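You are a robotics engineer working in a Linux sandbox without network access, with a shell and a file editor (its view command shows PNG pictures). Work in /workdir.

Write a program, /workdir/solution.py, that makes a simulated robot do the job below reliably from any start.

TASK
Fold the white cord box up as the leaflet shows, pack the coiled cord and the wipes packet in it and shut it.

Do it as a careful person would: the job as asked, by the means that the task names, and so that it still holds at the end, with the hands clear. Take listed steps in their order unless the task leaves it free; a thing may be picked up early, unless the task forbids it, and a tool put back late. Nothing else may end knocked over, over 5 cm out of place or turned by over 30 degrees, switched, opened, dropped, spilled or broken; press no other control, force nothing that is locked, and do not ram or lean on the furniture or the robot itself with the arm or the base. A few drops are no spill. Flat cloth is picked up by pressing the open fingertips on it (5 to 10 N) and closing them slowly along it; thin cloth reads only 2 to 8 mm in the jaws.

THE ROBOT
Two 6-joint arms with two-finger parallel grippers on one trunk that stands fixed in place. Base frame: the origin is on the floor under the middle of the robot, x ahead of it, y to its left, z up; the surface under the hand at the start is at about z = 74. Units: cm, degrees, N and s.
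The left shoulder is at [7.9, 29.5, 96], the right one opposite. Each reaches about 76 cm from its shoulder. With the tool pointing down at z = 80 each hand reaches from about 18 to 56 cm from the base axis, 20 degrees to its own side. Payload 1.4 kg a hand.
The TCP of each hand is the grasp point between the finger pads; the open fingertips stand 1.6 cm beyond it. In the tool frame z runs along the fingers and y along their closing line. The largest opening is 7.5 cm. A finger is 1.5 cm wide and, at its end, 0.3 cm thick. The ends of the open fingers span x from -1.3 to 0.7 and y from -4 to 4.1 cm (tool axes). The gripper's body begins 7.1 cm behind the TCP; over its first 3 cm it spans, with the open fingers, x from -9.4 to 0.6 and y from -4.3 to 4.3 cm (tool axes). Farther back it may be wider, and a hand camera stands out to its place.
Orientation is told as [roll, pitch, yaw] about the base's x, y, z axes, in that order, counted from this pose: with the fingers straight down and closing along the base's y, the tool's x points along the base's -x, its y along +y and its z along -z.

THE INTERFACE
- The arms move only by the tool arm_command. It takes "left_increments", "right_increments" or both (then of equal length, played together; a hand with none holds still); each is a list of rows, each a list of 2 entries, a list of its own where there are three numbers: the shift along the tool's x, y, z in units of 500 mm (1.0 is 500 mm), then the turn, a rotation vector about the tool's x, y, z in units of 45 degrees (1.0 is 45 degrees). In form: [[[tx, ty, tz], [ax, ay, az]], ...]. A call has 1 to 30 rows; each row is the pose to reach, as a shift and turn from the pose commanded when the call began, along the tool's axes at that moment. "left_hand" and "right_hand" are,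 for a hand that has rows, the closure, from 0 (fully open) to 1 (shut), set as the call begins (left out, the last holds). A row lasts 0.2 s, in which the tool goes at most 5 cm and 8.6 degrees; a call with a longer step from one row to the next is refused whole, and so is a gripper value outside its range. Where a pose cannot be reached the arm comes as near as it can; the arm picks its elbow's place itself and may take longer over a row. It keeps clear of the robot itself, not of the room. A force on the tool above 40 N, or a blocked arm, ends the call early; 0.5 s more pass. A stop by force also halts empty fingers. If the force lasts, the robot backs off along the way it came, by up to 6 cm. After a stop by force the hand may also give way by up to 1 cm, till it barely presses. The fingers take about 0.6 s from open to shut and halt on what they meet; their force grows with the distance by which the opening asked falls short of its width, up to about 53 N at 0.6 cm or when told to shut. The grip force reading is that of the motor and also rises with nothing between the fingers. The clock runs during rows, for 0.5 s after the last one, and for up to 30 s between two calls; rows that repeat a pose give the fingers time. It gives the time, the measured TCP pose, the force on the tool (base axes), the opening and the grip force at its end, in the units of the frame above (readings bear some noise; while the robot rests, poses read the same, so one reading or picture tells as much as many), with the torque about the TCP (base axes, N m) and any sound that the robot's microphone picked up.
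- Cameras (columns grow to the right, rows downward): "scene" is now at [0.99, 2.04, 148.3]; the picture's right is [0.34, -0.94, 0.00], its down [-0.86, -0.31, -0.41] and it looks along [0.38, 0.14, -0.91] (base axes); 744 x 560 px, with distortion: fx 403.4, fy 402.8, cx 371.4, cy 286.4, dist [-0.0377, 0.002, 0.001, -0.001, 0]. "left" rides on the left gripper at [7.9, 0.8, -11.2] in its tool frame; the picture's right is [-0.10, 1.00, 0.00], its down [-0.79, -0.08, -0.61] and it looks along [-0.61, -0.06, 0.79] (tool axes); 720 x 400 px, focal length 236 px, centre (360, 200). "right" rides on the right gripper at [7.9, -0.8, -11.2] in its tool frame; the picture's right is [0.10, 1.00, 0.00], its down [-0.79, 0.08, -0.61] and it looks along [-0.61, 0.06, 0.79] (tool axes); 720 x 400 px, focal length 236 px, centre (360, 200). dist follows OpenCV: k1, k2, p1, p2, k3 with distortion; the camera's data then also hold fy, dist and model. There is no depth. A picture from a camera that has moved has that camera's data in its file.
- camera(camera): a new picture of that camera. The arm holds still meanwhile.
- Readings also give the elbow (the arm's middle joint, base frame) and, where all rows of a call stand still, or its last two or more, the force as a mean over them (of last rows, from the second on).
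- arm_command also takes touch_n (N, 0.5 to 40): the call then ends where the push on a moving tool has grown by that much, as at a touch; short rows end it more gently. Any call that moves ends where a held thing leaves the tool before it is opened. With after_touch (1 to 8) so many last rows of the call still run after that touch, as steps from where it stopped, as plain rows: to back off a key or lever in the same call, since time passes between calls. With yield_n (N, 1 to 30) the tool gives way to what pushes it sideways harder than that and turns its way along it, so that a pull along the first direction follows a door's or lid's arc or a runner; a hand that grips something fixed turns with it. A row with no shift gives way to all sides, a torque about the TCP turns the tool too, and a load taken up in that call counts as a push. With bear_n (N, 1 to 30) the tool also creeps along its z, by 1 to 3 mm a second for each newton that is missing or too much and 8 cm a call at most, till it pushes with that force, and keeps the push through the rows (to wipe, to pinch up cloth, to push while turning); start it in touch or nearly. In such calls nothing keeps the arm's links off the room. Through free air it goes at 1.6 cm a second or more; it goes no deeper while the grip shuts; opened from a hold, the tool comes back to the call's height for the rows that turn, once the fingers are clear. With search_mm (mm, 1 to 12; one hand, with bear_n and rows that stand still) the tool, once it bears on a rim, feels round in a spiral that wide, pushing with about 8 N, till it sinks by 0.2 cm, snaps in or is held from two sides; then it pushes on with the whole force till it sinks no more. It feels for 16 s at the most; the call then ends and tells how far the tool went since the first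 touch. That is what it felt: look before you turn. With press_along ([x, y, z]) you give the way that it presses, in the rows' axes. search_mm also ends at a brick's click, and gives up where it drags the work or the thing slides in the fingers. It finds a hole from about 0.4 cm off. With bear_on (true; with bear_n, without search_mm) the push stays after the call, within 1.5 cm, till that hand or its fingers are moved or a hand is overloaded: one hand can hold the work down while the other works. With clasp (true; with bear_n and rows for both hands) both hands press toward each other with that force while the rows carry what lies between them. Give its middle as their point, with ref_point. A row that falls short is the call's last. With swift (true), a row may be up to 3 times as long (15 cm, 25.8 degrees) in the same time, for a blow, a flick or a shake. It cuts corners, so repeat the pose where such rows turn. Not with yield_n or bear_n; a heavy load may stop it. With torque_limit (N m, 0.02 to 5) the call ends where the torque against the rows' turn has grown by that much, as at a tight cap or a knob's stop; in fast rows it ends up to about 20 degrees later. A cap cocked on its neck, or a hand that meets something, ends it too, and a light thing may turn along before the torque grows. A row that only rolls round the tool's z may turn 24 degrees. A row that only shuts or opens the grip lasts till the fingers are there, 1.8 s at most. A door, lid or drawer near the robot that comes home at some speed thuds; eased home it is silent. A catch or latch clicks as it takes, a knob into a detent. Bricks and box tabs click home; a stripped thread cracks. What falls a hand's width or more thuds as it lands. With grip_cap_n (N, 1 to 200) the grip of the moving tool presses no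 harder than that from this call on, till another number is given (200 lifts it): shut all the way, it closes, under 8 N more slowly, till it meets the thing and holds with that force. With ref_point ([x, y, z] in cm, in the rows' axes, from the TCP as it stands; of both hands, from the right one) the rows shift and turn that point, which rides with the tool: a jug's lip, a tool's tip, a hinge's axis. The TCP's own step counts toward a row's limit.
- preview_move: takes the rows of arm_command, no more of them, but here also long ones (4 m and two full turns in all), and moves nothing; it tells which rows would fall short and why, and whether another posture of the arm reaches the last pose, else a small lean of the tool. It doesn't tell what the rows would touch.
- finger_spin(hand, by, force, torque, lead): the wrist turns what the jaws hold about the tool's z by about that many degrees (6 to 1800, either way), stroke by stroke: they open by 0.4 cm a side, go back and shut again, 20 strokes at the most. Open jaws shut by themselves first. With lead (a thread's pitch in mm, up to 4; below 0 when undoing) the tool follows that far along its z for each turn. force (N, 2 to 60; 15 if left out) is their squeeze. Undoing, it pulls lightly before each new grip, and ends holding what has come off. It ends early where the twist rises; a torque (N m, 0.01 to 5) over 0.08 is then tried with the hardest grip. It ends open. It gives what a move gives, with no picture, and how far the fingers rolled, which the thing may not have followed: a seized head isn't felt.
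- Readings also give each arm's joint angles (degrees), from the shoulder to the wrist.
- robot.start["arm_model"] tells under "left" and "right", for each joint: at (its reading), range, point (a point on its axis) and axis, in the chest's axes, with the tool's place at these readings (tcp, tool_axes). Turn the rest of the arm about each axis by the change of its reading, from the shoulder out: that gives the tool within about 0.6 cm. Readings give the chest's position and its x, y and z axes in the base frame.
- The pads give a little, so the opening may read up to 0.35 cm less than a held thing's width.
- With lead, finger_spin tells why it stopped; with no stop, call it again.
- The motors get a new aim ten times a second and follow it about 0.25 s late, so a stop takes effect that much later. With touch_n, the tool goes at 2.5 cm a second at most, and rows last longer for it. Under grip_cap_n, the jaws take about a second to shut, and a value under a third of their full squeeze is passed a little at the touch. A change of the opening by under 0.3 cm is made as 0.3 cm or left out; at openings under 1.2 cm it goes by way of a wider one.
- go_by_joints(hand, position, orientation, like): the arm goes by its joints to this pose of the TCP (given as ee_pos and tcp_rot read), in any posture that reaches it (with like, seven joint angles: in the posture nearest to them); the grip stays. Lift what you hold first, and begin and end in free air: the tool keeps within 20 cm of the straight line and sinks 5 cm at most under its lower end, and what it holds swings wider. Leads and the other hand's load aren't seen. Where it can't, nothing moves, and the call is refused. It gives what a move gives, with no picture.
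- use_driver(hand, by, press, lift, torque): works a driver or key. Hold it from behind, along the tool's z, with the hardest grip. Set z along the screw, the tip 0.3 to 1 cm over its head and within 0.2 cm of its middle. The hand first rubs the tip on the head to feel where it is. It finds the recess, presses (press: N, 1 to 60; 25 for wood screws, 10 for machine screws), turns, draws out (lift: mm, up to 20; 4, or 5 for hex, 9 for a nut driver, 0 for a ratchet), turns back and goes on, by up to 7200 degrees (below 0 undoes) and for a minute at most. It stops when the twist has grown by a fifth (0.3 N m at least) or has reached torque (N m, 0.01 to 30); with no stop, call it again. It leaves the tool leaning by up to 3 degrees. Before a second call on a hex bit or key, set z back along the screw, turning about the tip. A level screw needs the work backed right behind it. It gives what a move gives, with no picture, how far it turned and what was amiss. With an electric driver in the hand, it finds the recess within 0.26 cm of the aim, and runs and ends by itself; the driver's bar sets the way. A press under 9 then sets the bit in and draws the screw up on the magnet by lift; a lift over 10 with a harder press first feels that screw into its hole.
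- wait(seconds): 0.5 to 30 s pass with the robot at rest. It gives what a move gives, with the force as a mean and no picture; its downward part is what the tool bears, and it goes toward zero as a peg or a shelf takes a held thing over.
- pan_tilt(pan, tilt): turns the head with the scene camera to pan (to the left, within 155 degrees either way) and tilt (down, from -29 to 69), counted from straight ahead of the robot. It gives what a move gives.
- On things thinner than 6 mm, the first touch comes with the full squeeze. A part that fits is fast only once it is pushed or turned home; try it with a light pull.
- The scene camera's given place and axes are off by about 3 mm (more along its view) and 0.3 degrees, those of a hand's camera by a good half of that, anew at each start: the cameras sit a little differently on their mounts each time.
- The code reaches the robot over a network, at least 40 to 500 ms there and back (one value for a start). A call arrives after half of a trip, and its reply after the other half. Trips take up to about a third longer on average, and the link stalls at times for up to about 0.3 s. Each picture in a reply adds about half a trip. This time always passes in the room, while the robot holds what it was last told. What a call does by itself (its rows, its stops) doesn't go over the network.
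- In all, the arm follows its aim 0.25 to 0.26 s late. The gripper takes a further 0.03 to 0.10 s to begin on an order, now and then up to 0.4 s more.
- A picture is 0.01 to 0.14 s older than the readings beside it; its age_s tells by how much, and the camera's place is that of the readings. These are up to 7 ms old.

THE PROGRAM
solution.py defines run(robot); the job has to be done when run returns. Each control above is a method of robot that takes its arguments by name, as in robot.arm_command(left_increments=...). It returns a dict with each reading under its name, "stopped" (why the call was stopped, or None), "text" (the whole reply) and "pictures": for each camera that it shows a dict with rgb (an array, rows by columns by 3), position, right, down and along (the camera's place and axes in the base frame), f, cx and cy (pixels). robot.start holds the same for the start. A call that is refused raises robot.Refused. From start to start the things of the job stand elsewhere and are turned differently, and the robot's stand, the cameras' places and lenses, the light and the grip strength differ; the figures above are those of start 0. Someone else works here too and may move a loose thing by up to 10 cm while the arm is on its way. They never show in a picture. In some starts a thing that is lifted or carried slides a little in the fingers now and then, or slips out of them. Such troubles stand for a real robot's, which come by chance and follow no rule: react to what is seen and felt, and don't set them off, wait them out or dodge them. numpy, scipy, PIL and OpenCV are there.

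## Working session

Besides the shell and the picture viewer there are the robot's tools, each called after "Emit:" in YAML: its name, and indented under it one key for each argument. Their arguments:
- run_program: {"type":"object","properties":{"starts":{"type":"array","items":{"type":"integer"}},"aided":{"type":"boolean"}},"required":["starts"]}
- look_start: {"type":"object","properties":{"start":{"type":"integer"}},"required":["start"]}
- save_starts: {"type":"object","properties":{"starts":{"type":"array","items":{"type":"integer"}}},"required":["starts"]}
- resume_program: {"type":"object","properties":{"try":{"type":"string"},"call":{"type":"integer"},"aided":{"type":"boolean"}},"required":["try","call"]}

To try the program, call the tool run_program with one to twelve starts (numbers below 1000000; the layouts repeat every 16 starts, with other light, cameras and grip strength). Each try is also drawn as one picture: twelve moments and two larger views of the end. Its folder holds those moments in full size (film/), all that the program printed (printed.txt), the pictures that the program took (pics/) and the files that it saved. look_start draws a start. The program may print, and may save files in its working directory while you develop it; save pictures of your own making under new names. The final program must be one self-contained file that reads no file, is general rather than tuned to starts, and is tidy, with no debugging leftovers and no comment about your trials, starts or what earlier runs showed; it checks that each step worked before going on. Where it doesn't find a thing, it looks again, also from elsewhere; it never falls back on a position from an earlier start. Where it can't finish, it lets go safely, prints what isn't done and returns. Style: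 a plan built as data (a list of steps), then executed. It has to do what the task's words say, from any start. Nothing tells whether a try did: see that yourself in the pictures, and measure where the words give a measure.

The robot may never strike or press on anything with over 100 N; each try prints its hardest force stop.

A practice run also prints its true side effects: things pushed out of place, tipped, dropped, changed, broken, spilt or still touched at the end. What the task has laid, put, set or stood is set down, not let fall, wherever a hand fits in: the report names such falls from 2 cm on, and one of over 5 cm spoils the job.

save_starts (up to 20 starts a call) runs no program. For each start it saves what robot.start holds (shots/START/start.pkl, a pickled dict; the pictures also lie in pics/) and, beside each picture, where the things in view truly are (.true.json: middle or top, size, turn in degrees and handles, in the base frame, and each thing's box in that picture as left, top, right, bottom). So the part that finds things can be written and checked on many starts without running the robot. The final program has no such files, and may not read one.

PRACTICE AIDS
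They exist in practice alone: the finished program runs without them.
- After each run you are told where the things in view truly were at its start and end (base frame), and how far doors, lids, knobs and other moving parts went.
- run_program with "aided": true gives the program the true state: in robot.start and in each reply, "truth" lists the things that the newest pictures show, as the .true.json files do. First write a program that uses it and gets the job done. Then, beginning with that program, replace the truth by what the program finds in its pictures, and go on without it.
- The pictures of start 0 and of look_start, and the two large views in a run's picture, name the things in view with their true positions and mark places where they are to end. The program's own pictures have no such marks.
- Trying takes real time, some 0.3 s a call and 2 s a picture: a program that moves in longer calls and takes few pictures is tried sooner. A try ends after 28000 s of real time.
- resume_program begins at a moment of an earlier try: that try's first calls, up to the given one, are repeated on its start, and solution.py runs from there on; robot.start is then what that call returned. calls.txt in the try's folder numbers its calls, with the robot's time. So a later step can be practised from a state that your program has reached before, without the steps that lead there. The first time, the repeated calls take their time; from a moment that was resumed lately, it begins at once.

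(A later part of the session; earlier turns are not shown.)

View /workdir/runs/091_start70/film.png

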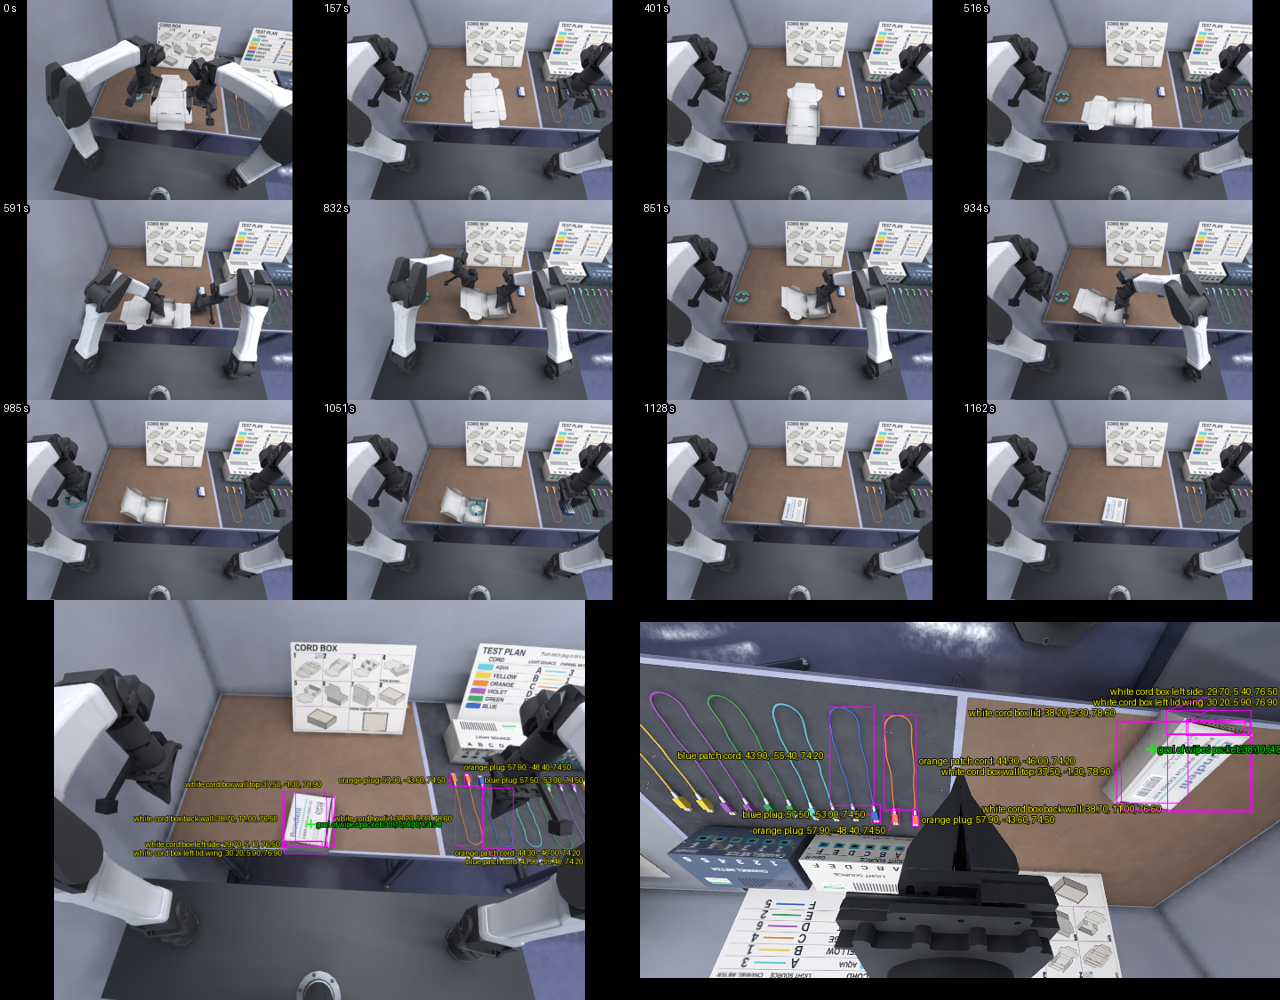

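```bash
cd /workdir && for f in runs/0[7-9]*/log.txt; do grep -B3 "^## Could.*\(held thing left\|does not hold\)" $f | grep -v "^--\|STOP\|^==" | sed 's/|.*|/|/' | cut -c1-170 | tail -n 3 | sed "s#^#${f:5:11} #"; done | tail -48
```

```text
078_start32 59 arrange:1410>clear_away>pick_up:1521  l(1.2 20.0 0.2) e(-0.1 0.6 -0.1) p(0 0 0) w4.00 | 41.3 10.5 74.1 y65.4 t0 C(24.5 28.5 74.8 y-87 t0) W(29.8 -12.3 74.8 y-50 t0)
078_start32 60 arrange:1410>clear_away>pick_up:1522  l(1.2 19.7 0.1) e(-0.1 0.3 -0.2) p(0 0 0) w0.00 | 41.3 10.5 74.1 y65.4 t0 C(24.5 28.5 74.8 y-87 t0) W(29.8 -12.3 74.8 y-50 t0)
078_start32 ## Could not gauge the left hand in steep poses: the hand does not hold the cord.
078_start41 87 arrange:1410>clear_away>pick_up:1521  r(3.2 33.0 0.4) e(-0.3 0.5 -0.0) p(0 0 0) w6.52 | 29.4 15.6 74.1 y-18.8 t0 C(48.3 39.8 74.8 y-117 t0) W(25.4 -11.0 74.8 y-30 t0)
078_start41 88 arrange:1410>clear_away>pick_up:1522  r(3.2 32.9 0.1) e(-0.3 0.4 -0.3) p(0 0 0) w0.00 | 29.4 15.6 74.1 y-18.8 t0 C(48.3 39.8 74.8 y-117 t0) W(25.4 -11.0 74.8 y-30 t0)
078_start41 ## Could not gauge the left hand in steep poses: the hand does not hold the wipes.
078_start43 79 arrange:1410>clear_away>pick_up:1521  r(-8.3 22.4 0.4) e(-0.6 -0.2 -0.0) p(0 0 0) w6.51 | 29.5 -6.8 74.1 y11.3 t0 C(47.3 41.3 74.8 y73 t0) W(31.6 -33.8 74.8 y140 t0)
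078_start43 80 arrange:1410>clear_away>pick_up:1522  r(-8.1 22.5 0.2) e(-0.4 -0.1 -0.2) p(0 0 0) w0.00 | 29.5 -6.8 74.1 y11.3 t0 C(47.3 41.3 74.8 y73 t0) W(31.6 -33.8 74.8 y140 t0)
078_start43 ## Could not gauge the left hand in steep poses: the hand does not hold the wipes.
086_start49 75 arrange:1449>clear_away>pick_up:1560  r(-4.0 23.2 0.4) e(-0.4 -0.2 -0.1) p(0 0 0) w6.50 | 40.3 -8.0 74.1 y7.8 t0 C(47.0 41.0 74.8 y79 t0) W(30.8 -29.7 74.8 y-30 t0)
086_start49 76 arrange:1449>clear_away>pick_up:1561  r(-3.8 23.2 0.2) e(-0.2 -0.2 -0.2) p(0 0 0) w0.00 | 40.3 -8.0 74.1 y7.8 t0 C(47.0 41.0 74.8 y79 t0) W(30.8 -29.7 74.8 y-30 t0)
086_start49 ## Could not gauge the left hand in steep poses: the hand does not hold the wipes.
086_start50 59 arrange:1449>clear_away>pick_up:1560  l(21.0 16.6 0.5) e(-0.3 0.3 0.2) p(0 0 0) w4.00 | 28.9 -1.9 74.1 y34.0 t0 C(38.2 29.6 74.8 y-37 t0) W(48.9 -13.5 74.8 y-96 t0)
086_start50 60 arrange:1449>clear_away>pick_up:1561  l(20.8 16.6 0.2) e(-0.5 0.3 -0.1) p(0 0 0) w0.00 | 28.9 -1.9 74.1 y34.0 t0 C(38.3 29.6 74.8 y-37 t0) W(48.9 -13.5 74.8 y-96 t0)
086_start50 ## Could not gauge the left hand in steep poses: the hand does not hold the cord.
088_start55 76 arrange:1499>clear_away>put_down:1627  l(9.4 33.4 7.4) e(-0.0 0.1 0.1) p(0 0 0) w1.35 | 37.6 4.3 74.1 y-0.0 t0 C(47.4 41.2 81.9 y-106 t1) W(41.3 -20.2 74.8 y-118 t0)
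088_start55 77 arrange:1499>clear_away>put_down:1628  l(9.3 33.4 1.7) e(-0.1 0.1 1.4) p(0 0 0) w0.00 | 37.6 4.3 74.1 y-0.0 t0 C(47.0 41.2 74.8 y-106 t0) W(41.3 -20.2 74.8 y-118 t0)
088_start55 ## Could not gauge the left hand in steep poses: a move was cut short: stopped in row 7 (left hand): the held thing left the tool; the commanded pose is now the measured 
088_start60 69 arrange:1499>clear_away>pick_up:1612  l(8.4 16.2 0.4) e(-0.3 0.1 0.1) p(0 0 0) w4.00 | 33.0 5.1 74.1 y-7.9 t0 C(50.2 23.9 74.8 y96 t0) W(34.7 -21.9 74.8 y41 t0)
088_start60 70 arrange:1499>clear_away>pick_up:1613  l(8.6 16.2 0.3) e(-0.1 0.1 -0.0) p(0 0 0) w0.00 | 33.0 5.1 74.1 y-7.9 t0 C(50.2 23.9 74.8 y96 t0) W(34.7 -21.9 74.8 y41 t0)
088_start60 ## Could not gauge the left hand in steep poses: the hand does not hold the cord.
088_start61 705 pack:1649>pick_up:1612  r(18.9 25.9 0.5) e(-0.2 -0.1 0.1) p(0 0 0) w6.46 | 33.9 4.1 74.1 y89.3 t0 C(36.8 4.2 75.1 y153 t0) W(61.1 -20.2 74.8 y1 t0)
088_start61 706 pack:1649>pick_up:1613  r(19.1 25.9 0.3) e(-0.1 -0.1 -0.2) p(0 0 0) w0.00 | 33.9 4.1 74.1 y89.3 t0 C(36.8 4.2 75.1 y153 t0) W(61.1 -20.2 74.8 y1 t0)
088_start61 ## Could not pack the wipes: the hand does not hold the wipes.
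091_start70 727 pick_up:1620>rise>retreat:992  r(20.0 27.9 7.6) e(0.2 -0.1 -0.4) p(0 0 0) w4.22 | 38.1 4.5 74.1 y84.5 t0 C(40.4 4.2 75.1 y160 t0) W(55.0 -25.2 79.3 y-3 t8)
091_start70 728 pack:1654>aside:1019  r(19.2 28.5 9.1) e(23.4 -11.7 -15.2) p(0 0 0) w2.52 | 38.1 4.5 74.1 y84.5 t0 C(40.4 4.2 75.1 y160 t0) W(55.1 -25.1 74.8 y-2 t0)
091_start70 ## Could not pack the wipes: a move was cut short: stopped in row 1 (right hand): the held thing left the tool; the commanded pose is now the measured one.
091_start72 684 pack:1653>pick_up:1616  l(13.0 34.6 0.7) e(-0.3 0.1 0.4) p(0 0 0) w4.00 | 34.3 3.3 74.1 y90.0 t0 C(51.2 47.9 74.8 y79 t0) W(53.5 -21.0 74.8 y1 t0)
091_start72 685 pack:1653>pick_up:1617  l(13.2 34.7 0.5) e(-0.1 0.2 0.2) p(0 0 0) w0.00 | 34.3 3.3 74.1 y90.0 t0 C(51.2 47.9 74.8 y79 t0) W(53.5 -21.0 74.8 y1 t0)
091_start72 ## Could not pack the cord: the hand does not hold the cord.
091_start75 688 pack:1653>pick_up:1617  l(12.7 35.0 0.3) e(-0.1 0.2 0.0) p(0 0 0) w1.46 | 33.9 3.1 74.1 y89.1 t0 C(48.5 41.1 74.8 y57 t0) W(53.4 -22.8 74.8 y-180 t0)
091_start75 689 pick_up:1620>rise>retreat:992  l(12.6 34.8 7.9) e(-0.2 -0.0 -0.1) p(0 0 0) w0.00 | 33.9 3.1 74.1 y89.1 t0 C(48.5 41.7 74.8 y65 t0) W(53.4 -22.8 74.8 y-180 t0)
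091_start75 ## Could not pack the cord: a move was cut short: stopped in row 4 (left hand): the held thing left the tool; the commanded pose is now the measured one.
```

```bash
cd /workdir && cat mk.sh && bash mk.sh final && wc -l solution.py && grep -n -i -E "truth|debug|dbg|pickle|open\(|imwrite|\.save|start ?[0-9]|trial|earlier run|TODO|XXX|print\(" solution.py | head -40
```

```text
# mk.sh final | mk.sh [checkpoint file] ; env STOP, MAXFAIL, EXP
cat src/[a-i]_*.py > final.py
if [ "$1" = final ]; then cp final.py solution.py; python3 -c "import solution"; exit; fi
cat final.py src/x_dev.py $EXP > solution.py
echo "STOP=${STOP:-100};MAXFAIL=${MAXFAIL:-4}" >> solution.py
python3 - "$1" <<'Q'
import sys,base64,zlib,pickle
f=sys.argv[1]
if f:
    b=open(f,'rb').read();print('resume at call',pickle.loads(b)['n'])
    open('solution.py','a').write('\nSTATE=%r\n'%base64.b64encode(zlib.compress(b)))
else: open('solution.py','a').write('\nSTATE=None\n')
Q
cd /tmp && python3 -c "import runpy;runpy.run_path('/workdir/solution.py')"
1764 solution.py
1740:        print("Could not %s: %s." % (words, failure))
1758:            print("Not done: %s." % "; ".join(words for words, *_ in plan[index:]))
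1760:    print("The box is folded, packed and shut.")
```

```bash
cd /workdir && cat src/a_geom.py && cat src/c_card.py
```

```text
"""Fold the cord box as its leaflet shows, pack the cord and the wipes, and shut it."""
import re
from contextlib import contextmanager
from itertools import chain, product, takewhile

import cv2
import numpy as np
from scipy.ndimage import map_coordinates
from scipy.optimize import least_squares
from scipy.spatial import ConvexHull
from scipy.spatial.transform import Rotation

HANDS = ("left", "right")
SIGN = {"left": 1, "right": -1}
TABLE_Z = 74.0
TIP = 1.65                                  # fingertips beyond the TCP, cm
DOWN = np.diag([-1.0, 1.0, -1.0])           # tool axes with the fingers straight down


class Failure(Exception):
    """A step could not be done."""


class Jolt(Failure):
    """The robot has stopped for the force on a hand."""


# ---------------------------------------------------------------- poses (4 x 4, cm)

def turn(axis, degrees):
    """Rotation matrix about an axis."""
    x, y, z = np.asarray(axis, float) / np.linalg.norm(axis)
    k = np.array([[0, -z, y], [z, 0, -x], [-y, x, 0]])
    a = np.radians(degrees)
    return np.eye(3) + np.sin(a) * k + (1 - np.cos(a)) * k @ k


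def from_rotvec(degrees):
    size = np.linalg.norm(degrees)
    return turn(degrees, size) if size > 1e-9 else np.eye(3)


def to_rotvec(matrix):
    return np.degrees(cv2.Rodrigues(np.ascontiguousarray(matrix))[0].ravel()) if np.trace(matrix) < 2.99 \
        else np.degrees([matrix[2, 1] - matrix[1, 2], matrix[0, 2] - matrix[2, 0], matrix[1, 0] - matrix[0, 1]]) / 2


def pose(position=(0, 0, 0), rotation=None):
    out = np.eye(4)
    out[:3, 3] = position
    if rotation is not None:
        out[:3, :3] = rotation
    return out


def small_pose(x):
    """Pose from a rotation vector (degrees) and a shift."""
    return pose(x[3:6], from_rotvec(x[:3]))


def flat_pose(x, y, yaw, z=0.0):
    return pose((x, y, z), turn((0, 0, 1), yaw))


def up(height):
    return pose((0, 0, height))


def heading(a):
    """Degrees by which a pose's first axis is turned about the vertical."""
    return np.degrees(np.arctan2(a[1, 0], a[0, 0]))


def hinge_pose(point, axis, degrees):
    rotation = turn(axis, degrees)
    return pose(point - rotation @ point, rotation)


def inverse(a):
    return pose(-a[:3, :3].T @ a[:3, 3], a[:3, :3].T)


def apply(a, points):
    return np.asarray(points, float) @ a[:3, :3].T + a[:3, 3]


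def rpy(roll, pitch, yaw):
    return Rotation.from_euler("xyz", [roll, pitch, yaw], degrees=True).as_matrix() @ DOWN


def close_to(a, b, distance, degrees):
    gap = inverse(a) @ b
    return np.linalg.norm(gap[:2, 3]) < distance and abs(heading(gap)) < degrees


def between(a, b, step, swing):
    """Poses from a (left out) to b, at most step cm and swing degrees apart."""
    spin = to_rotvec(a[:3, :3].T @ b[:3, :3])
    shift = b[:3, 3] - a[:3, 3]
    n = max(1, int(np.ceil(max(np.linalg.norm(shift) / step, np.linalg.norm(spin) / swing) - 1e-6)))
    return [pose(a[:3, 3] + shift * i / n, a[:3, :3] @ from_rotvec(spin * i / n)) for i in range(1, n + 1)]


# ---------------------------------------------------------------- the card
# Box frame: origin on the table under the middle of the floor panel; u toward the lid, v to the left, w up.

CARD = 0.3


def mirrored(half):
    return half + [(u, -v) for u, v in reversed(half)]


def make_panels():
    """name: (parent, hinge point, hinge axis, outline while flat)"""
    panels = {
        "floor": (None, (0, 0), (1, 0), mirrored([(6.23, 8.42), (-6.27, 8.42)])),
        "front wall": ("floor", (-6.27, 0), (0, 1), mirrored([(-6.27, 8.55), (-11.0, 8.55)])),
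        "wall top": ("front wall", (-11.0, 0), (0, 1), mirrored([(-11.0, 8.15), (-11.68, 8.15)])),
        "inner wall": ("wall top", (-11.68, 0), (0, 1), mirrored(
            [(-11.68, 8.15), (-16.13, 7.9), (-16.13, 6.25), (-16.43, 6.1), (-16.43, 3.1), (-16.13, 2.95)])),
        "back wall": ("floor", (6.23, 0), (0, -1), mirrored([(10.92, 8.42), (6.23, 8.42)])),
        "lid": ("back wall", (10.92, 0), (0, -1), mirrored([(22.5, 7.95), (10.92, 7.95)])),
        "lid flap": ("lid", (22.5, 0), (0, -1), mirrored([(26.55, 6.33), (22.5, 7.53)])),
    }
    for side, s in SIGN.items():
        def outline(points):
            return [(u, s * v) for u, v in points][::s]
        panels[side + " side"] = ("floor", (0, s * 8.42), (s, 0), outline(
            [(5.9, 8.42), (5.9, 13.12), (-5.92, 13.12), (-5.92, 8.42)]))
        panels[side + " front ear"] = (side + " side", (-5.92, 0), (0, 1), outline(
            [(-5.92, 8.7), (-5.92, 12.96), (-9.75, 12.96), (-11.85, 11.92), (-11.85, 8.7)]))
        panels[side + " back ear"] = (side + " side", (5.9, 0), (0, -1), outline(
            [(11.54, 8.7), (11.54, 11.93), (9.45, 12.96), (5.9, 12.96), (5.9, 8.7)]))
        panels[side + " lid wing"] = ("lid", (0, s * 7.95), (s, 0), outline(
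            [(22.0, 7.95), (20.52, 11.9), (16.15, 11.9), (14.3, 11.05), (12.55, 9.75), (11.85, 8.7), (11.65, 7.95)]))
    return panels


PANELS = make_panels()


def panel_poses(angles):
    """Where each panel is in the box frame at these fold angles (degrees; left out: flat)."""
    poses = {}
    for name, (parent, point, axis, _) in PANELS.items():
        poses[name] = np.eye(4) if parent is None else \
            poses[parent] @ hinge_pose(np.array([*point, CARD / 2]), (*axis, 0), angles.get(name, 0.0))
    return poses


def panel_rims(spacing=0.45):
    """For each panel, points along its outline, their outward normals, and which of them lie on a cut edge."""
    outlines = {name: np.array(panel[3], np.float32) for name, panel in PANELS.items()}
    rims = {}
    for name, outline in outlines.items():
        rows = []
        for a, b in zip(outline, np.roll(outline, -1, axis=0)):
            length = float(np.linalg.norm(b - a))
            along = (b - a) / length
            normal = np.array([along[1], -along[0]])
            for s in np.arange(0.3, length - 0.25, spacing):
                beyond = tuple(float(x) for x in a + along * s + 0.1 * normal)
                cut = all(cv2.pointPolygonTest(other, beyond, False) < 0 for other in outlines.values())
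                rows.append([*(a + along * s), 0, *normal, 0, cut])
        rows = np.array(rows, float)
        rims[name] = rows[:, :3], rows[:, 3:6], rows[:, 6] > 0
    return rims


RIMS = panel_rims()
HULLS = {name: ConvexHull(panel[3]).equations for name, panel in PANELS.items()}


def panel_corners(box, angles):
    """Each panel's corners in the room."""
    return [apply(box @ place, [(u, v, CARD / 2) for u, v in PANELS[name][3]]) for name, place in panel_poses(angles).items()]


def crossings(poses, eye, points):
    """For each panel, where the rays from the eye through the points meet it (1: at the point; inf: nowhere)."""
    out = {}
    for name, place in poses.items():
        start, ends = apply(inverse(place), eye), apply(inverse(place), points)
        share = (CARD / 2 - start[2]) / (ends[:, 2] - start[2] + 1e-9)
        hits = start[:2] + (ends[:, :2] - start[:2]) * share[:, None]
        inside = (hits @ HULLS[name][:, :2].T + HULLS[name][:, 2] < 0.05).all(axis=1)
        out[name] = np.where(inside & (share > 0), share, np.inf)
    return out


class Outline:
    """The edges that an eye sees from white card to the mat, or to the dark cut edge of a panel that stands before it."""

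    def __init__(self, box, angles, eye, names=PANELS):
        poses, eye = panel_poses(angles), apply(inverse(box), eye)
        self.parts, ridges = {}, []
        for name in names:
            (points, normals, cut), local_eye = RIMS[name], apply(inverse(poses[name]), eye)
            face = CARD * (local_eye[2] > CARD / 2)
            sight = local_eye - points
            sight /= np.linalg.norm(sight, axis=1)[:, None]
            within = apply(poses[name], points - 0.2 * normals + (0, 0, face))
            hidden = np.min([share for other, share in crossings(poses, eye, within).items() if other != name], axis=0) < 1
            beside = points + (0, 0, face) + normals * (0.35 / np.maximum(np.abs(sight[:, 2]), 0.04))[:, None]
            behind = np.min(list(crossings(poses, eye, apply(poses[name], beside)).values()), axis=0)
            ridge = np.isfinite(behind) & (behind > 1.02) & cut & ((sight * normals).sum(axis=1) > 0.6)
            keep = ~hidden & (ridge | np.isinf(behind) & (np.abs(sight[:, 2]) > 0.2))
            points = points + np.outer(np.where(ridge, CARD - face, face), (0, 0, 1))
            dark = np.where(ridge[:, None], (0, 0, 2 * face / CARD - 1), normals)
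            self.parts[name] = np.array([(points + 0.05 * shift)[keep] for shift in (0, np.cross(normals, (0, 0, 1)), dark)])
            ridges.append(ridge[keep])
        self.ridge = np.concatenate(ridges)

    def points(self, box, angles):
        """In the room: the edge points, a second point along the edge for each, and a third on its dark side."""
        poses = panel_poses(angles)
        return np.concatenate([apply(box @ poses[name], part) for name, part in self.parts.items()], axis=1)
```

```bash
cd /workdir && cat src/d_see.py
```

```text
# ---------------------------------------------------------------- pictures

CELL = 0.4                                  # cm, of the map of the table
MAP = np.stack(np.meshgrid(np.arange(0, 90, CELL), np.arange(-60, 70, CELL), [TABLE_Z], indexing="ij"), -1)[:, :, 0]
CORD_RADIUS, CORD_WALL = 3.8, 1.6           # of the coil's middle line, and its thickness
WIPES_SIZE = np.array([7.0, 4.2, 1.7])


def on_map(polygons):
    """Which cells of the map these polygons cover."""
    covered = np.zeros(MAP.shape[:2], np.uint8)
    for polygon in polygons:
        cells = (np.asarray(polygon)[:, 1::-1] - MAP[0, 0, 1::-1]) / CELL
        cv2.fillPoly(covered, [np.round(cells * 16).astype(np.int32)], 1, shift=4)
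    return covered > 0


def look_up(cells, points):
    """A map's values at these points."""
    return map_coordinates(cells, np.moveaxis((points[..., :2] - MAP[0, 0, :2]) / CELL, -1, 0), order=1, mode="nearest")


def distance_to(cells):
    return cv2.distanceTransform((~cells).astype(np.uint8), cv2.DIST_L2, 5) * CELL


def blobs(mask):
    """The connected parts of a mask, largest first."""
    _, labels, stats, _ = cv2.connectedComponentsWithStats(mask.astype(np.uint8))
    return (labels == 1 + i for i in np.argsort(-stats[1:, cv2.CC_STAT_AREA]))


class View:
    """A picture, its camera, and what its pixels look like beside the brown of the mat."""

    def __init__(self, picture):
        axes = np.array([picture["right"], picture["down"], picture["along"]], float).T
        self.pose = pose(picture["position"], Rotation.from_matrix(axes).as_matrix())
        self.focal = np.array([picture["f"], picture.get("fy", picture["f"])], float)
        self.centre = np.array([picture["cx"], picture["cy"]], float)
        self.dist = np.array(picture.get("dist", np.zeros(5)), float)
        image = np.asarray(picture["rgb"], np.float32) + 2
        smooth = cv2.GaussianBlur(image, (0, 0), 0.8)
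        self.size = np.array(image.shape[1::-1])
        brown = self.find_brown(smooth)
        self.grey = (image[..., 1:] / brown[1:]).mean(axis=2)
        red, green, blue = (smooth / brown).transpose(2, 0, 1)
        bright, cold, greenish = (red + green + blue) / 3, np.log(blue / red), np.log(green / red)
        self.mat = (cold < 0.18) & (bright > 0.25) & (bright < 1.55)
        self.white = (cold > 0.15) & (cold < 0.6) & (bright > 1.1)
        self.dark = (cold > 0.3) & (cold < 0.6) & (bright > 0.5) & (bright < 1.1)
        self.teal = (greenish > 0.55) & (cold - greenish < 0.33) & (green > 0.6)
        self.blue = (cold > 0.8) & (cold - greenish > 0.42) & (blue > 0.6)
        self.bluish = (cold > 0.62) & (cold - greenish > 0.33) & (blue > 0.6)

    def find_brown(self, image):
        """The colour of the warmest tenth of what the picture shows of the table in front of the robot."""
        pixels = np.mgrid[2:self.size[0]:4, 2:self.size[1]:4].reshape(2, -1).T
        x, y, _ = self.shadow(apply(self.pose, 100 * np.c_[(pixels - self.centre) / self.focal, np.ones(len(pixels))])).T
        columns, rows = pixels[(x > 20) & (x < 62) & (np.abs(y - 5) < 42)].T
        if len(rows) < 50:
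            raise Failure("the camera does not face the table")
        colours = image[rows, columns]
        warmth = np.log(colours[:, 0] / colours[:, 2]) * (colours[:, 0] > 60)
        return np.median(colours[np.abs(warmth - np.percentile(warmth, 92)) < 0.08], axis=0)

    def distort(self, x, y):
        k1, k2, p1, p2, k3 = self.dist
        r = np.minimum(x * x + y * y, 4.0)
        gain = 1 + r * (k1 + r * (k2 + r * k3))
        return x * gain + 2 * p1 * x * y + p2 * (r + 2 * x * x), y * gain + p1 * (r + 2 * y * y) + 2 * p2 * x * y

    def project(self, points, camera=None):
        local = apply(inverse(self.pose if camera is None else camera), points)
        depth = np.maximum(local[..., 2], 0.5)
        return np.stack(self.distort(local[..., 0] / depth, local[..., 1] / depth), -1) * self.focal + self.centre

    def shadow(self, points):
        """The points of the table that these points hide."""
        eye = self.pose[:3, 3]
        return eye + (points - eye) * ((TABLE_Z - eye[2]) / np.minimum(points[:, 2] - eye[2], -1))[:, None]

    def sample(self, image, pixels):
        return map_coordinates(image.view(np.uint8) if image.dtype == bool else image,
                               [pixels[..., 1], pixels[..., 0]], output=np.float32, order=1)

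    def from_above(self, image, height=0.0):
        """An image laid out on the map, as if all that it shows were this high over the table."""
        return self.sample(image, self.project(MAP + (0, 0, height)))

    def inside(self, pixels):
        return ((pixels > 1) & (pixels < self.size - 2)).all(axis=-1)

    def find_edges(self, pixels, normals, ridge, reach):
        """Along each normal, the step from white to the mat or, close by, to anything dark: (offset in pixels, found)."""
        offsets = np.arange(-reach - 5, reach + 5.01, 0.5)
        line = pixels[:, None] + normals[:, None] * offsets[None, :, None]
        grey, white, mat = self.sample(self.grey, line), self.sample(self.white, line) > 0.5, self.sample(self.mat, line) > 0.5
        beyond = np.where(ridge[:, None], reach < 7, mat[:, 16:-4] | (reach < 7) & (grey[:, 16:-4] < 0.9))
        drop = (grey[:, 8:-12] - grey[:, 12:-8]) * white[:, 5:-15] * beyond * self.inside(line)[:, 10:-10]
        best = drop.argmax(axis=1)
        rows = np.arange(len(best))
        window = best[:, None] + np.arange(5, 16)
        slope = np.maximum(-np.diff(grey[rows[:, None], window], axis=1), 0) ** 2 + 1e-9
        offset = (slope * (offsets[window[:, :-1]] + 0.25)).sum(axis=1) / slope.sum(axis=1)
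        return offset, drop[rows, best] > np.where(ridge, 0.3, 0.2)


def edge_normals(drawn):
    pixels, along, outside = drawn
    along = along - pixels
    normals = np.c_[along[:, 1], -along[:, 0]] / (np.linalg.norm(along, axis=1)[:, None] + 1e-9)
    return normals * np.sign(((outside - pixels) * normals).sum(axis=1))[:, None]


def fit_edges(view, draw, ridge, spread, reaches):
    """Fit parameters x (prior: 0 +- spread) so that the pixels draw(x) lie on the card's edges; gives x and its covariance."""
    x = np.zeros(len(spread))
    for reach in reaches:
        drawn = draw(x)
        normals = edge_normals(drawn)
        offsets, found = view.find_edges(drawn[0], normals, ridge, reach)
        slopes = 50 * np.array([((draw(x + nudge)[0] - drawn[0]) * normals).sum(axis=1)[found] for nudge in np.diag(spread / 50)]).T
        offsets, step = offsets[found], np.zeros(len(x))
        for noise in max(0.5, reach / 4) * np.array([3, 2, 1.5, 1, 1, 1]):
            weights = 1 / (noise ** 2 + (offsets - slopes @ step) ** 2)
            covariance = np.linalg.inv(slopes.T @ (slopes * weights[:, None]) + np.eye(len(x)))
            step = covariance @ (slopes.T @ (weights * offsets) - x / spread)
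        x = x + step * spread
    return x, covariance * np.outer(spread, spread)


def support(view, drawn, ridge):
    """How many of the drawn edge points the picture bears out, and how many it belies."""
    normals = edge_normals(drawn)
    offset, found = view.find_edges(drawn[0], normals, ridge, 2)
    missing = (view.sample(view.mat, drawn[0] - 3 * normals) > 0.5) & (view.sample(view.mat, drawn[0] - 5 * normals) > 0.5)
    return int((found & (np.abs(offset) < 1.3)).sum()), int((missing & ~found).sum())


def track_box(view, box, angles, locked=()):
    """Refine the box's pose and the angles of its loose folds: (score, pose, angles), or None if the picture belies them."""
    names = [name for name in angles if name not in locked]
    spread = np.array([1.0, 1.0, 4.0] + [4.0] * len(names))
    for reaches in ((12, 6, 3), (3, 2)):
        outline = Outline(box, angles, view.pose[:3, 3])

        def state(x):
            return box @ flat_pose(*x[:3]), {**angles, **{name: angles[name] + change for name, change in zip(names, x[3:])}}
        x, covariance = fit_edges(view, lambda x: view.project(outline.points(*state(x))), outline.ridge, spread, reaches)
        box, angles = state(x)
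    borne, belied = support(view, view.project(outline.points(box, angles)), outline.ridge)
    sure = (np.sqrt(np.diag(covariance)[:3]) < (0.1, 0.1, 0.6)).all()
    return (borne - 2 * belied, box, angles) if sure and borne > max(35, 6 * belied, 0.4 * len(outline.ridge)) else None


def best_of(tracks):
    return max(filter(None, tracks), key=lambda track: track[0], default=None)


def scan_fold(view, box, angles, name):
    """The angle of one fold that fits the picture best."""
    family = [name]
    for other, panel in PANELS.items():
        if panel[0] in family:
            family.append(other)

    def score(angle):
        tried = {**angles, name: angle}
        outline = Outline(box, tried, view.pose[:3, 3], family)
        if not len(outline.ridge):
            return 0
        borne, belied = support(view, view.project(outline.points(box, tried)), outline.ridge)
        return borne - belied
    tried = np.arange(-12, 103, 2)
    return float(tried[np.argmax(np.convolve([score(angle) for angle in tried], (1, 2, 1), "same"))])


def camera_lift(view, blank):
    """How much higher the camera is than it is said to be, going by the known size of the flat blank."""
    outline = Outline(blank, {}, view.pose[:3, 3])
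    return fit_edges(view, lambda x: view.project(outline.points(blank @ flat_pose(*x[:3]), {}), up(x[3]) @ view.pose),
                     outline.ridge, np.array([1, 1, 3, 0.6]), (3, 2, 2))[0][3]


def search_box(view, angles, near, yaws, locked=()):
    """Look for the box all over the table. near: a place from which to reckon how it looks."""
    evidence = view.from_above(view.white) - view.from_above(view.mat)
    half = int(32 / CELL)
    evidence = np.pad(evidence, half)
    row, column = np.round((np.asarray(near) - MAP[0, 0, :2]) / CELL).astype(int)
    found = []
    for yaw in yaws:
        shape = on_map(view.shadow(corners) for corners in panel_corners(flat_pose(*MAP[row, column, :2], yaw, TABLE_Z), angles))
        pattern = np.pad(np.where(shape, 1.0, -3.0 * (distance_to(shape) < 1.5)), half)
        scores = cv2.matchTemplate(evidence, pattern[row:row + 2 * half + 1, column:column + 2 * half + 1].astype(np.float32), cv2.TM_CCORR)
        scores[(MAP[..., 0] < 15) | (MAP[..., 0] > 56) | (np.abs(MAP[..., 1]) > 45)] = 0
        found.append((scores.max(), yaw, MAP[np.unravel_index(scores.argmax(), scores.shape)]))
    found.sort(key=lambda entry: -entry[0])
    return best_of(track_box(view, flat_pose(x, y, yaw, z), angles, locked) for _, yaw, (x, y, z) in found[:3])


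def find_cord(view, lift=0.0):
    """The coil's pose (first axis across its two plugs), or None. lift: the height of what it lies on."""
    teal = view.from_above(view.teal, lift + CORD_WALL / 2)
    cells = np.arange(-15, 16) * CELL
    ring = np.abs(np.hypot(*np.meshgrid(cells, cells)) - CORD_RADIUS) < CORD_WALL / 2
    share = cv2.filter2D(teal, -1, np.where(ring, 1.0, -0.5) / ring.sum(), borderType=cv2.BORDER_CONSTANT)
    if share.max() < 0.3:
        return None
    middle = MAP[np.unravel_index(share.argmax(), share.shape)]
    near = (np.linalg.norm(MAP - middle, axis=2) < CORD_RADIUS + CORD_WALL) & (teal > 0.2)
    points, weights = MAP[near][:, :2], np.sqrt(teal[near])
    centre = least_squares(lambda c: (np.linalg.norm(points - c, axis=1) - CORD_RADIUS) * weights, middle[:2]).x
    around = np.exp(2j * np.pi * np.arange(60) / 60)
    inside = np.c_[centre + 2.3 * np.c_[around.real, around.imag], np.full(60, TABLE_Z + lift + 0.6)]
    plugs = np.clip(view.sample(view.grey * ~view.teal, view.project(inside)) - 1.1, 0, 0.6)
    return flat_pose(*centre, np.degrees(np.angle((plugs * around ** 2).sum())) / 2, TABLE_Z + lift)


def find_wipes(view, allowed, lift=0.0):
    """The packet's pose (first axis along it), or None. allowed: the cells of the map where it may lie."""
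    blue = (view.from_above(view.blue, lift + 1) > 0.4) & allowed
    blob = next(blobs(distance_to(blue) < 1), None)
    if blob is None or (blob & blue).sum() * CELL ** 2 < 2.5:
        return None
    middle = MAP[blob & blue].mean(axis=0)
    around = view.project(middle + np.array([(x, y, z) for x in (-8, 8) for y in (-8, 8) for z in (0, 3)]))
    (left, top), (right, bottom) = np.maximum(around.min(axis=0), 0).astype(int), around.max(axis=0).astype(int)
    window = np.s_[top:bottom, left:right]
    evidence = cv2.resize((2.0 * view.blue[window] + 0.6 * view.white[window] - view.mat[window] + 0.15).astype(np.float32),
                          None, fx=2, fy=2)
    corners = np.array([(x, y, z) for x in (-0.5, 0.5) for y in (-0.5, 0.5) for z in (0, 1)]) * WIPES_SIZE

    def score(x):
        pixels = (view.project(apply(flat_pose(*x, TABLE_Z + lift), corners)) - (left, top)) * 2 + 0.5
        mask = np.zeros(evidence.shape, np.uint8)
        cv2.fillConvexPoly(mask, cv2.convexHull(np.round(pixels * 16).astype(np.int32)), 1, shift=4)
        return float(evidence[mask > 0].sum())
    best = max(((middle[0] + dx, middle[1] + dy, yaw) for dx in (-1.5, 0, 1.5) for dy in (-1.5, 0, 1.5)
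                for yaw in range(0, 180, 15)), key=score)
    for size in (1, 1, 0.5, 0.5, 0.25, 0.25, 0.12, 0.12, 0.06):
        best = max((np.add(best, np.multiply(move, (size, size, 12 * size))) for move in product((0, -1, 1), repeat=3)), key=score)
    return flat_pose(*best, TABLE_Z + lift)


def find_mat(view):
    """The cells of the map where bare mat is seen."""
    mat = ((view.from_above(view.mat) > 0.5) & (MAP[..., 0] > 15)).astype(np.uint8)
    mat = cv2.morphologyEx(cv2.morphologyEx(mat, cv2.MORPH_OPEN, np.ones((3, 3))), cv2.MORPH_CLOSE, np.ones((4, 4)))
    parts = [blob for blob in blobs(mat) if blob.sum() * CELL ** 2 > 60]
    if not parts:
        raise Failure("the mat is not to be seen")
    return np.any(parts, axis=0)


class Table:
    """The bounds of the mat, how far ahead of the robot it is free, and the bare verge of the bench on its right."""

    def __init__(self, view, blank):
        mat = find_mat(view)
        x, y = MAP[mat][:, :2].T
        self.near, self.right = np.percentile(x, 0.3), np.percentile(y, 0.3)
        clear = mat | (distance_to(on_map(panel_corners(blank, {}))) < 0.5)
        ends = np.where(clear, MAP[..., 0], 0).max(axis=0)
        self.far = np.percentile(ends[(MAP[0, :, 1] > -12) & (MAP[0, :, 1] < 25)], 5)
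        off = distance_to(on_map([cv2.convexHull(MAP[clear][:, :2].astype(np.float32))[:, 0]]))
        beside = (MAP[..., 1] < self.right + 1) & (MAP[..., 0] > self.near) & (MAP[..., 0] < self.far)
        self.cells = (off < 1) | beside & (off < 12)
        self.verge = beside & ((off < 3) | (off < 8) & (view.from_above(view.dark) > 0.5))
```

Emit:
run_program:
  starts: [100,101,102,103,104,105,106,107,108,109,110,111]

```text
start 100: the program ran to its end; ended at 1420 s after 829 calls; force stops 0; side effects: none; picture: runs/092_start100/film.png
truly, at the start (base frame, cm): white cord box middle [37.6, 4.7, 74.1], turned -91.0 degrees; coiled cord middle [48.0, 26.0, 74.8], turned 103.0 degrees; white cord box inside top [37.8, 4.7, 74.3], turned -91.0 degrees; wipes packet middle [33.4, -21.0, 74.8], turned 142.0 degrees; white cord box left side middle [37.7, 15.5, 74.1], turned to -0.0 degrees (shut 90.0, open 0.0); white cord box left front ear middle [28.9, 15.5, 74.1], turned to -0.0 degrees (shut 90.0, open 0.0); white cord box left back ear middle [46.3, 15.4, 74.1], turned to 0.0 degrees (shut 90.0, open 0.0); white cord box front wall middle [29.0, 4.8, 74.1], turned to -0.0 degrees (shut 90.0, open 0.0); white cord box wall top middle [26.3, 4.8, 74.1], turned to -0.0 degrees (shut 90.0, open 0.0); white cord box right front ear middle [28.6, -6.0, 74.1], turned to -0.0 degrees (shut 90.0, open 0.0); white cord box right side middle [37.5, -6.1, 74.1], turned to -0.0 degrees (shut 90.0, open 0.0); white cord box inner wall middle [23.6, 4.8, 74.1], turned to 0.0 degrees (shut 90.0, open 0.0); white cord box back wall middle [46.2, 4.6, 74.1], turned to -0.0 degrees (shut 90.0, open 0.0); white cord box left lid wing middle [54.7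, 14.2, 74.1], turned to 0.0 degrees (shut 90.0, open 0.0); white cord box right back ear middle [46.0, -6.1, 74.1], turned to 0.0 degrees (shut 90.0, open 0.0); white cord box lid middle [54.3, 4.5, 74.1], turned to -0.0 degrees (shut 90.0, open 0.0)
truly, at the end (base frame, cm): coiled cord middle [36.5, 4.4, 75.1], turned -10.0 degrees; white cord box inside top [33.9, 4.2, 74.3], turned 0.0 degrees; orange patch cord middle [34.3, -41.0, 74.2]; blue patch cord middle [33.9, -50.4, 74.2]; orange plug middle [47.9, -38.6, 74.5], turned -90.0 degrees; orange plug middle [47.9, -43.4, 74.5], turned -90.0 degrees; blue plug middle [47.5, -48.0, 74.5], turned -90.0 degrees; white cord box back wall middle [33.9, 10.4, 76.5], turned to 87.5 degrees (shut 90.0, open 0.0); blue plug middle [47.5, -52.8, 74.5], turned -90.0 degrees; white cord box lid middle [33.9, 4.7, 78.6], turned to 95.1 degrees (shut 90.0, open 0.0); white cord box left lid wing middle [25.9, 4.5, 76.8], turned to 88.8 degrees (shut 90.0, open 0.0); teal plug middle [47.9, -57.4, 74.5], turned -90.0 degrees; white cord box left side middle [25.4, 4.0, 76.5], turned to 89.7 degrees (shut 90.0, open 0.0); white cord box wall top middle [33.9, -1.9, 78.9], turned to 82.9 degrees (shut 90.0, open 0.0); white cord box right lid wing middle [41.9, 4.5, 76.8], turned to 87.7 degrees (shut 90.0, open 0.0); white cord box right side middle [42.3, 4.0, 76.5], turned to 89.7 degrees (shut 90.0, open 0.0)
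truly, parts that move: white cord box left side turns from 90 (shut) to 0 (open) degrees: -0 at the start, -0.2 to 138.7 on the way, 89.7 at the end; white cord box left front ear turns from 90 (shut) to 0 (open) degrees: -0 at the start, -8.7 to 161.6 on the way, 89.6 at the end; white cord box left back ear turns from 90 (shut) to 0 (open) degrees: 0 at the start, -8.7 to 162.4 on the way, 89.3 at the end; white cord box front wall turns from 90 (shut) to 0 (open) degrees: -0 at the start, -0 to 92.6 on the way, 89.4 at the end; white cord box wall top turns from 90 (shut) to 0 (open) degrees: -0 at the start, -0 to 98.1 on the way, 82.9 at the end; white cord box right front ear turns from 90 (shut) to 0 (open) degrees: -0 at the start, -12.5 to 154 on the way, 89.6 at the end; white cord box right side turns from 90 (shut) to 0 (open) degrees: -0 at the start, -0 to 140.5 on the way, 89.7 at the end; white cord box inner wall turns from 90 (shut) to 0 (open) degrees: 0 at the start, 0 to 108 on the way, 96.2 at the end
Could not gauge the left hand in steep poses: the hand does not hold the cord.
The box is folded, packed and shut.

start 101: the program ran to its end; ended at 1370 s after 812 calls; force stops 1, the hardest at 40 N; side effects: none; picture: runs/092_start101/film.png
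truly, at the start (base frame, cm): white cord box middle [32.8, 7.2, 74.1], turned -84.0 degrees; coiled cord middle [30.1, 31.1, 74.8], turned 142.0 degrees; white cord box inside top [33.0, 7.2, 74.3], turned -84.0 degrees; wipes packet middle [37.2, -19.1, 74.8], turned -38.0 degrees; white cord box left side middle [31.7, 17.9, 74.1], turned to -0.0 degrees (shut 90.0, open 0.0); white cord box left back ear middle [40.2, 18.8, 74.1], turned to 0.0 degrees (shut 90.0, open 0.0); white cord box left front ear middle [22.9, 16.9, 74.1], turned to -0.0 degrees (shut 90.0, open 0.0); white cord box back wall middle [41.4, 8.1, 74.1], turned to -0.0 degrees (shut 90.0, open 0.0); white cord box left lid wing middle [48.7, 18.6, 74.1], turned to 0.0 degrees (shut 90.0, open 0.0); white cord box right front ear middle [25.2, -4.5, 74.1], turned to -0.0 degrees (shut 90.0, open 0.0); white cord box front wall middle [24.3, 6.3, 74.1], turned to -0.0 degrees (shut 90.0, open 0.0); white cord box right side middle [34.0, -3.5, 74.1], turned to -0.0 degrees (shut 90.0, open 0.0); white cord box wall top middle [21.6, 6.0, 74.1], turned to -0.0 degrees (shut 90.0, open 0.0); white cord box lid middle [49.5, 9.0, 74.1], turned to -0.0 degrees (shut 90.0, open 0.0); white cord box inner wall middle [19.0, 5.7, 74.1], turned to 0.0 degrees (shut 90.0, open 0.0); white cord box right back ear middle [42.5, -2.6, 74.1], turned to 0.0 degrees (shut 90.0, open 0.0)
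truly, at the end (base frame, cm): coiled cord middle [36.5, 5.5, 75.1], turned -10.0 degrees; white cord box inside top [33.9, 5.3, 74.3], turned 0.0 degrees; orange patch cord middle [29.3, -31.0, 74.2]; blue patch cord middle [28.9, -40.4, 74.2]; blue plug middle [42.5, -38.0, 74.5], turned -90.0 degrees; orange plug middle [42.9, -33.4, 74.5], turned -90.0 degrees; orange plug middle [42.9, -28.6, 74.5], turned -90.0 degrees; blue plug middle [42.5, -42.8, 74.5], turned -90.0 degrees; teal plug middle [42.9, -47.4, 74.5], turned -90.0 degrees; white cord box back wall middle [33.9, 11.5, 76.5], turned to 87.3 degrees (shut 90.0, open 0.0); light source middle [56.8, -41.0, 78.6], turned -90.0 degrees; white cord box lid middle [33.9, 5.8, 78.8], turned to 93.3 degrees (shut 90.0, open 0.0); white cord box left lid wing middle [25.9, 5.6, 77.1], turned to 88.5 degrees (shut 90.0, open 0.0); white cord box left side middle [25.4, 5.2, 76.5], turned to 89.3 degrees (shut 90.0, open 0.0); green plug middle [42.5, -61.6, 74.5], turned -90.0 degrees; white cord box right lid wing middle [41.9, 5.5, 77.1], turned to 87.7 degrees (shut 90.0, open 0.0)
truly, parts that move: white cord box left side turns from 90 (shut) to 0 (open) degrees: -0 at the start, -0.2 to 138 on the way, 89.3 at the end; white cord box left back ear turns from 90 (shut) to 0 (open) degrees: 0 at the start, -7.3 to 163.9 on the way, 89.3 at the end; white cord box left front ear turns from 90 (shut) to 0 (open) degrees: -0 at the start, -7.3 to 163.6 on the way, 89.6 at the end; white cord box back wall turns from 90 (shut) to 0 (open) degrees: -0 at the start, -12.2 to 90.6 on the way, 87.3 at the end; white cord box left lid wing turns from 90 (shut) to 0 (open) degrees: 0 at the start, 0 to 149.5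 on the way, 88.5 at the end; white cord box right front ear turns from 90 (shut) to 0 (open) degrees: -0 at the start, -9.5 to 156.1 on the way, 89.6 at the end; white cord box front wall turns from 90 (shut) to 0 (open) degrees: -0 at the start, -0 to 93.1 on the way, 89.4 at the end; white cord box right side turns from 90 (shut) to 0 (open) degrees: -0 at the start, -0 to 139.1 on the way, 89.3 at the end
The box is folded, packed and shut.

start 102: the program ran to its end; ended at 1137 s after 832 calls; force stops 0; side effects: none; picture: runs/092_start102/film.png
truly, at the start (base frame, cm): white cord box middle [44.5, -0.5, 74.1], turned -84.0 degrees; coiled cord middle [49.1, 23.3, 74.8], turned -87.0 degrees; white cord box inside top [44.7, -0.5, 74.3], turned -84.0 degrees; wipes packet middle [49.2, -22.5, 74.8], turned 90.0 degrees; white cord box left front ear middle [34.6, 9.2, 74.1], turned to -0.0 degrees (shut 90.0, open 0.0); white cord box right front ear middle [36.9, -12.2, 74.1], turned to -0.0 degrees (shut 90.0, open 0.0); white cord box inner wall middle [30.6, -2.1, 74.1], turned to -0.0 degrees (shut 90.0, open 0.0); white cord box wall top middle [33.3, -1.8, 74.1], turned to -0.0 degrees (shut 90.0, open 0.0); white cord box front wall middle [35.9, -1.5, 74.1], turned to -0.0 degrees (shut 90.0, open 0.0); white cord box left side middle [43.4, 10.2, 74.1], turned to 0.0 degrees (shut 90.0, open 0.0); white cord box right side middle [45.7, -11.3, 74.1], turned to 0.0 degrees (shut 90.0, open 0.0); white cord box left back ear middle [51.9, 11.1, 74.1], turned to 0.0 degrees (shut 90.0, open 0.0); white cord box right back ear middle [54.2, -10.3, 74.1], turned to 0.0 degrees (shut 90.0, open 0.0); white cord box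 back wall middle [53.1, 0.4, 74.1], turned to -0.0 degrees (shut 90.0, open 0.0); white cord box left lid wing middle [60.4, 10.9, 74.1], turned to 0.0 degrees (shut 90.0, open 0.0); white cord box right lid wing middle [62.5, -8.3, 74.1], turned to 0.0 degrees (shut 90.0, open 0.0)
truly, at the end (base frame, cm): coiled cord middle [40.7, 4.6, 75.1], turned 156.0 degrees; white cord box inside top [38.2, 5.0, 74.3], turned -6.0 degrees; orange patch cord middle [44.3, -46.0, 74.2]; white cord box back wall middle [38.8, 11.1, 76.5], turned to 87.4 degrees (shut 90.0, open 0.0); blue patch cord middle [43.9, -55.4, 74.2]; white cord box left lid wing middle [30.2, 6.1, 76.9], turned to 88.0 degrees (shut 90.0, open 0.0); white cord box lid middle [38.2, 5.5, 78.7], turned to 94.5 degrees (shut 90.0, open 0.0); white cord box left side middle [29.8, 5.7, 76.5], turned to 89.5 degrees (shut 90.0, open 0.0); orange plug middle [57.9, -43.6, 74.5], turned -90.0 degrees; orange plug middle [57.9, -48.4, 74.5], turned -90.0 degrees; white cord box wall top middle [37.5, -1.1, 78.9], turned to 81.2 degrees (shut 90.0, open 0.0); blue plug middle [57.5, -53.0, 74.5], turned -90.0 degrees; white cord box front wall middle [37.5, -1.4, 76.5], turned to 89.5 degrees (shut 90.0, open 0.0); white cord box right side middle [46.5, 3.9, 76.5], turned to 89.5 degrees (shut 90.0, open 0.0); white cord box inner wall middle [37.6, -0.7, 76.6], turned to 97.8 degrees (shut 90.0, open 0.0); white cord box lid flap middle [37.6, -0.3, 76.5], turned to 85.2 degrees (shut 90.0, open 0.0)
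truly, parts that move: white cord box left front ear turns from 90 (shut) to 0 (open) degrees: -0 at the start, -10.8 to 163.5 on the way, 89.6 at the end; white cord box right front ear turns from 90 (shut) to 0 (open) degrees: -0 at the start, -7.8 to 155.2 on the way, 89.6 at the end; white cord box inner wall turns from 90 (shut) to 0 (open) degrees: -0 at the start, -0 to 106.1 on the way, 97.8 at the end; white cord box wall top turns from 90 (shut) to 0 (open) degrees: -0 at the start, -0 to 97.8 on the way, 81.2 at the end; white cord box front wall turns from 90 (shut) to 0 (open) degrees: -0 at the start, -0.2 to 93.5 on the way, 89.5 at the end; white cord box left side turns from 90 (shut) to 0 (open) degrees: 0 at the start, -0.2 to 139.7 on the way, 89.5 at the end; white cord box right side turns from 90 (shut) to 0 (open) degrees: 0 at the start, 0 to 138.3 on the way, 89.5 at the end; white cord box left back ear turns from 90 (shut) to 0 (open) degrees: 0 at the start, -10.8 to 162.1 on the way, 89.4 at the end
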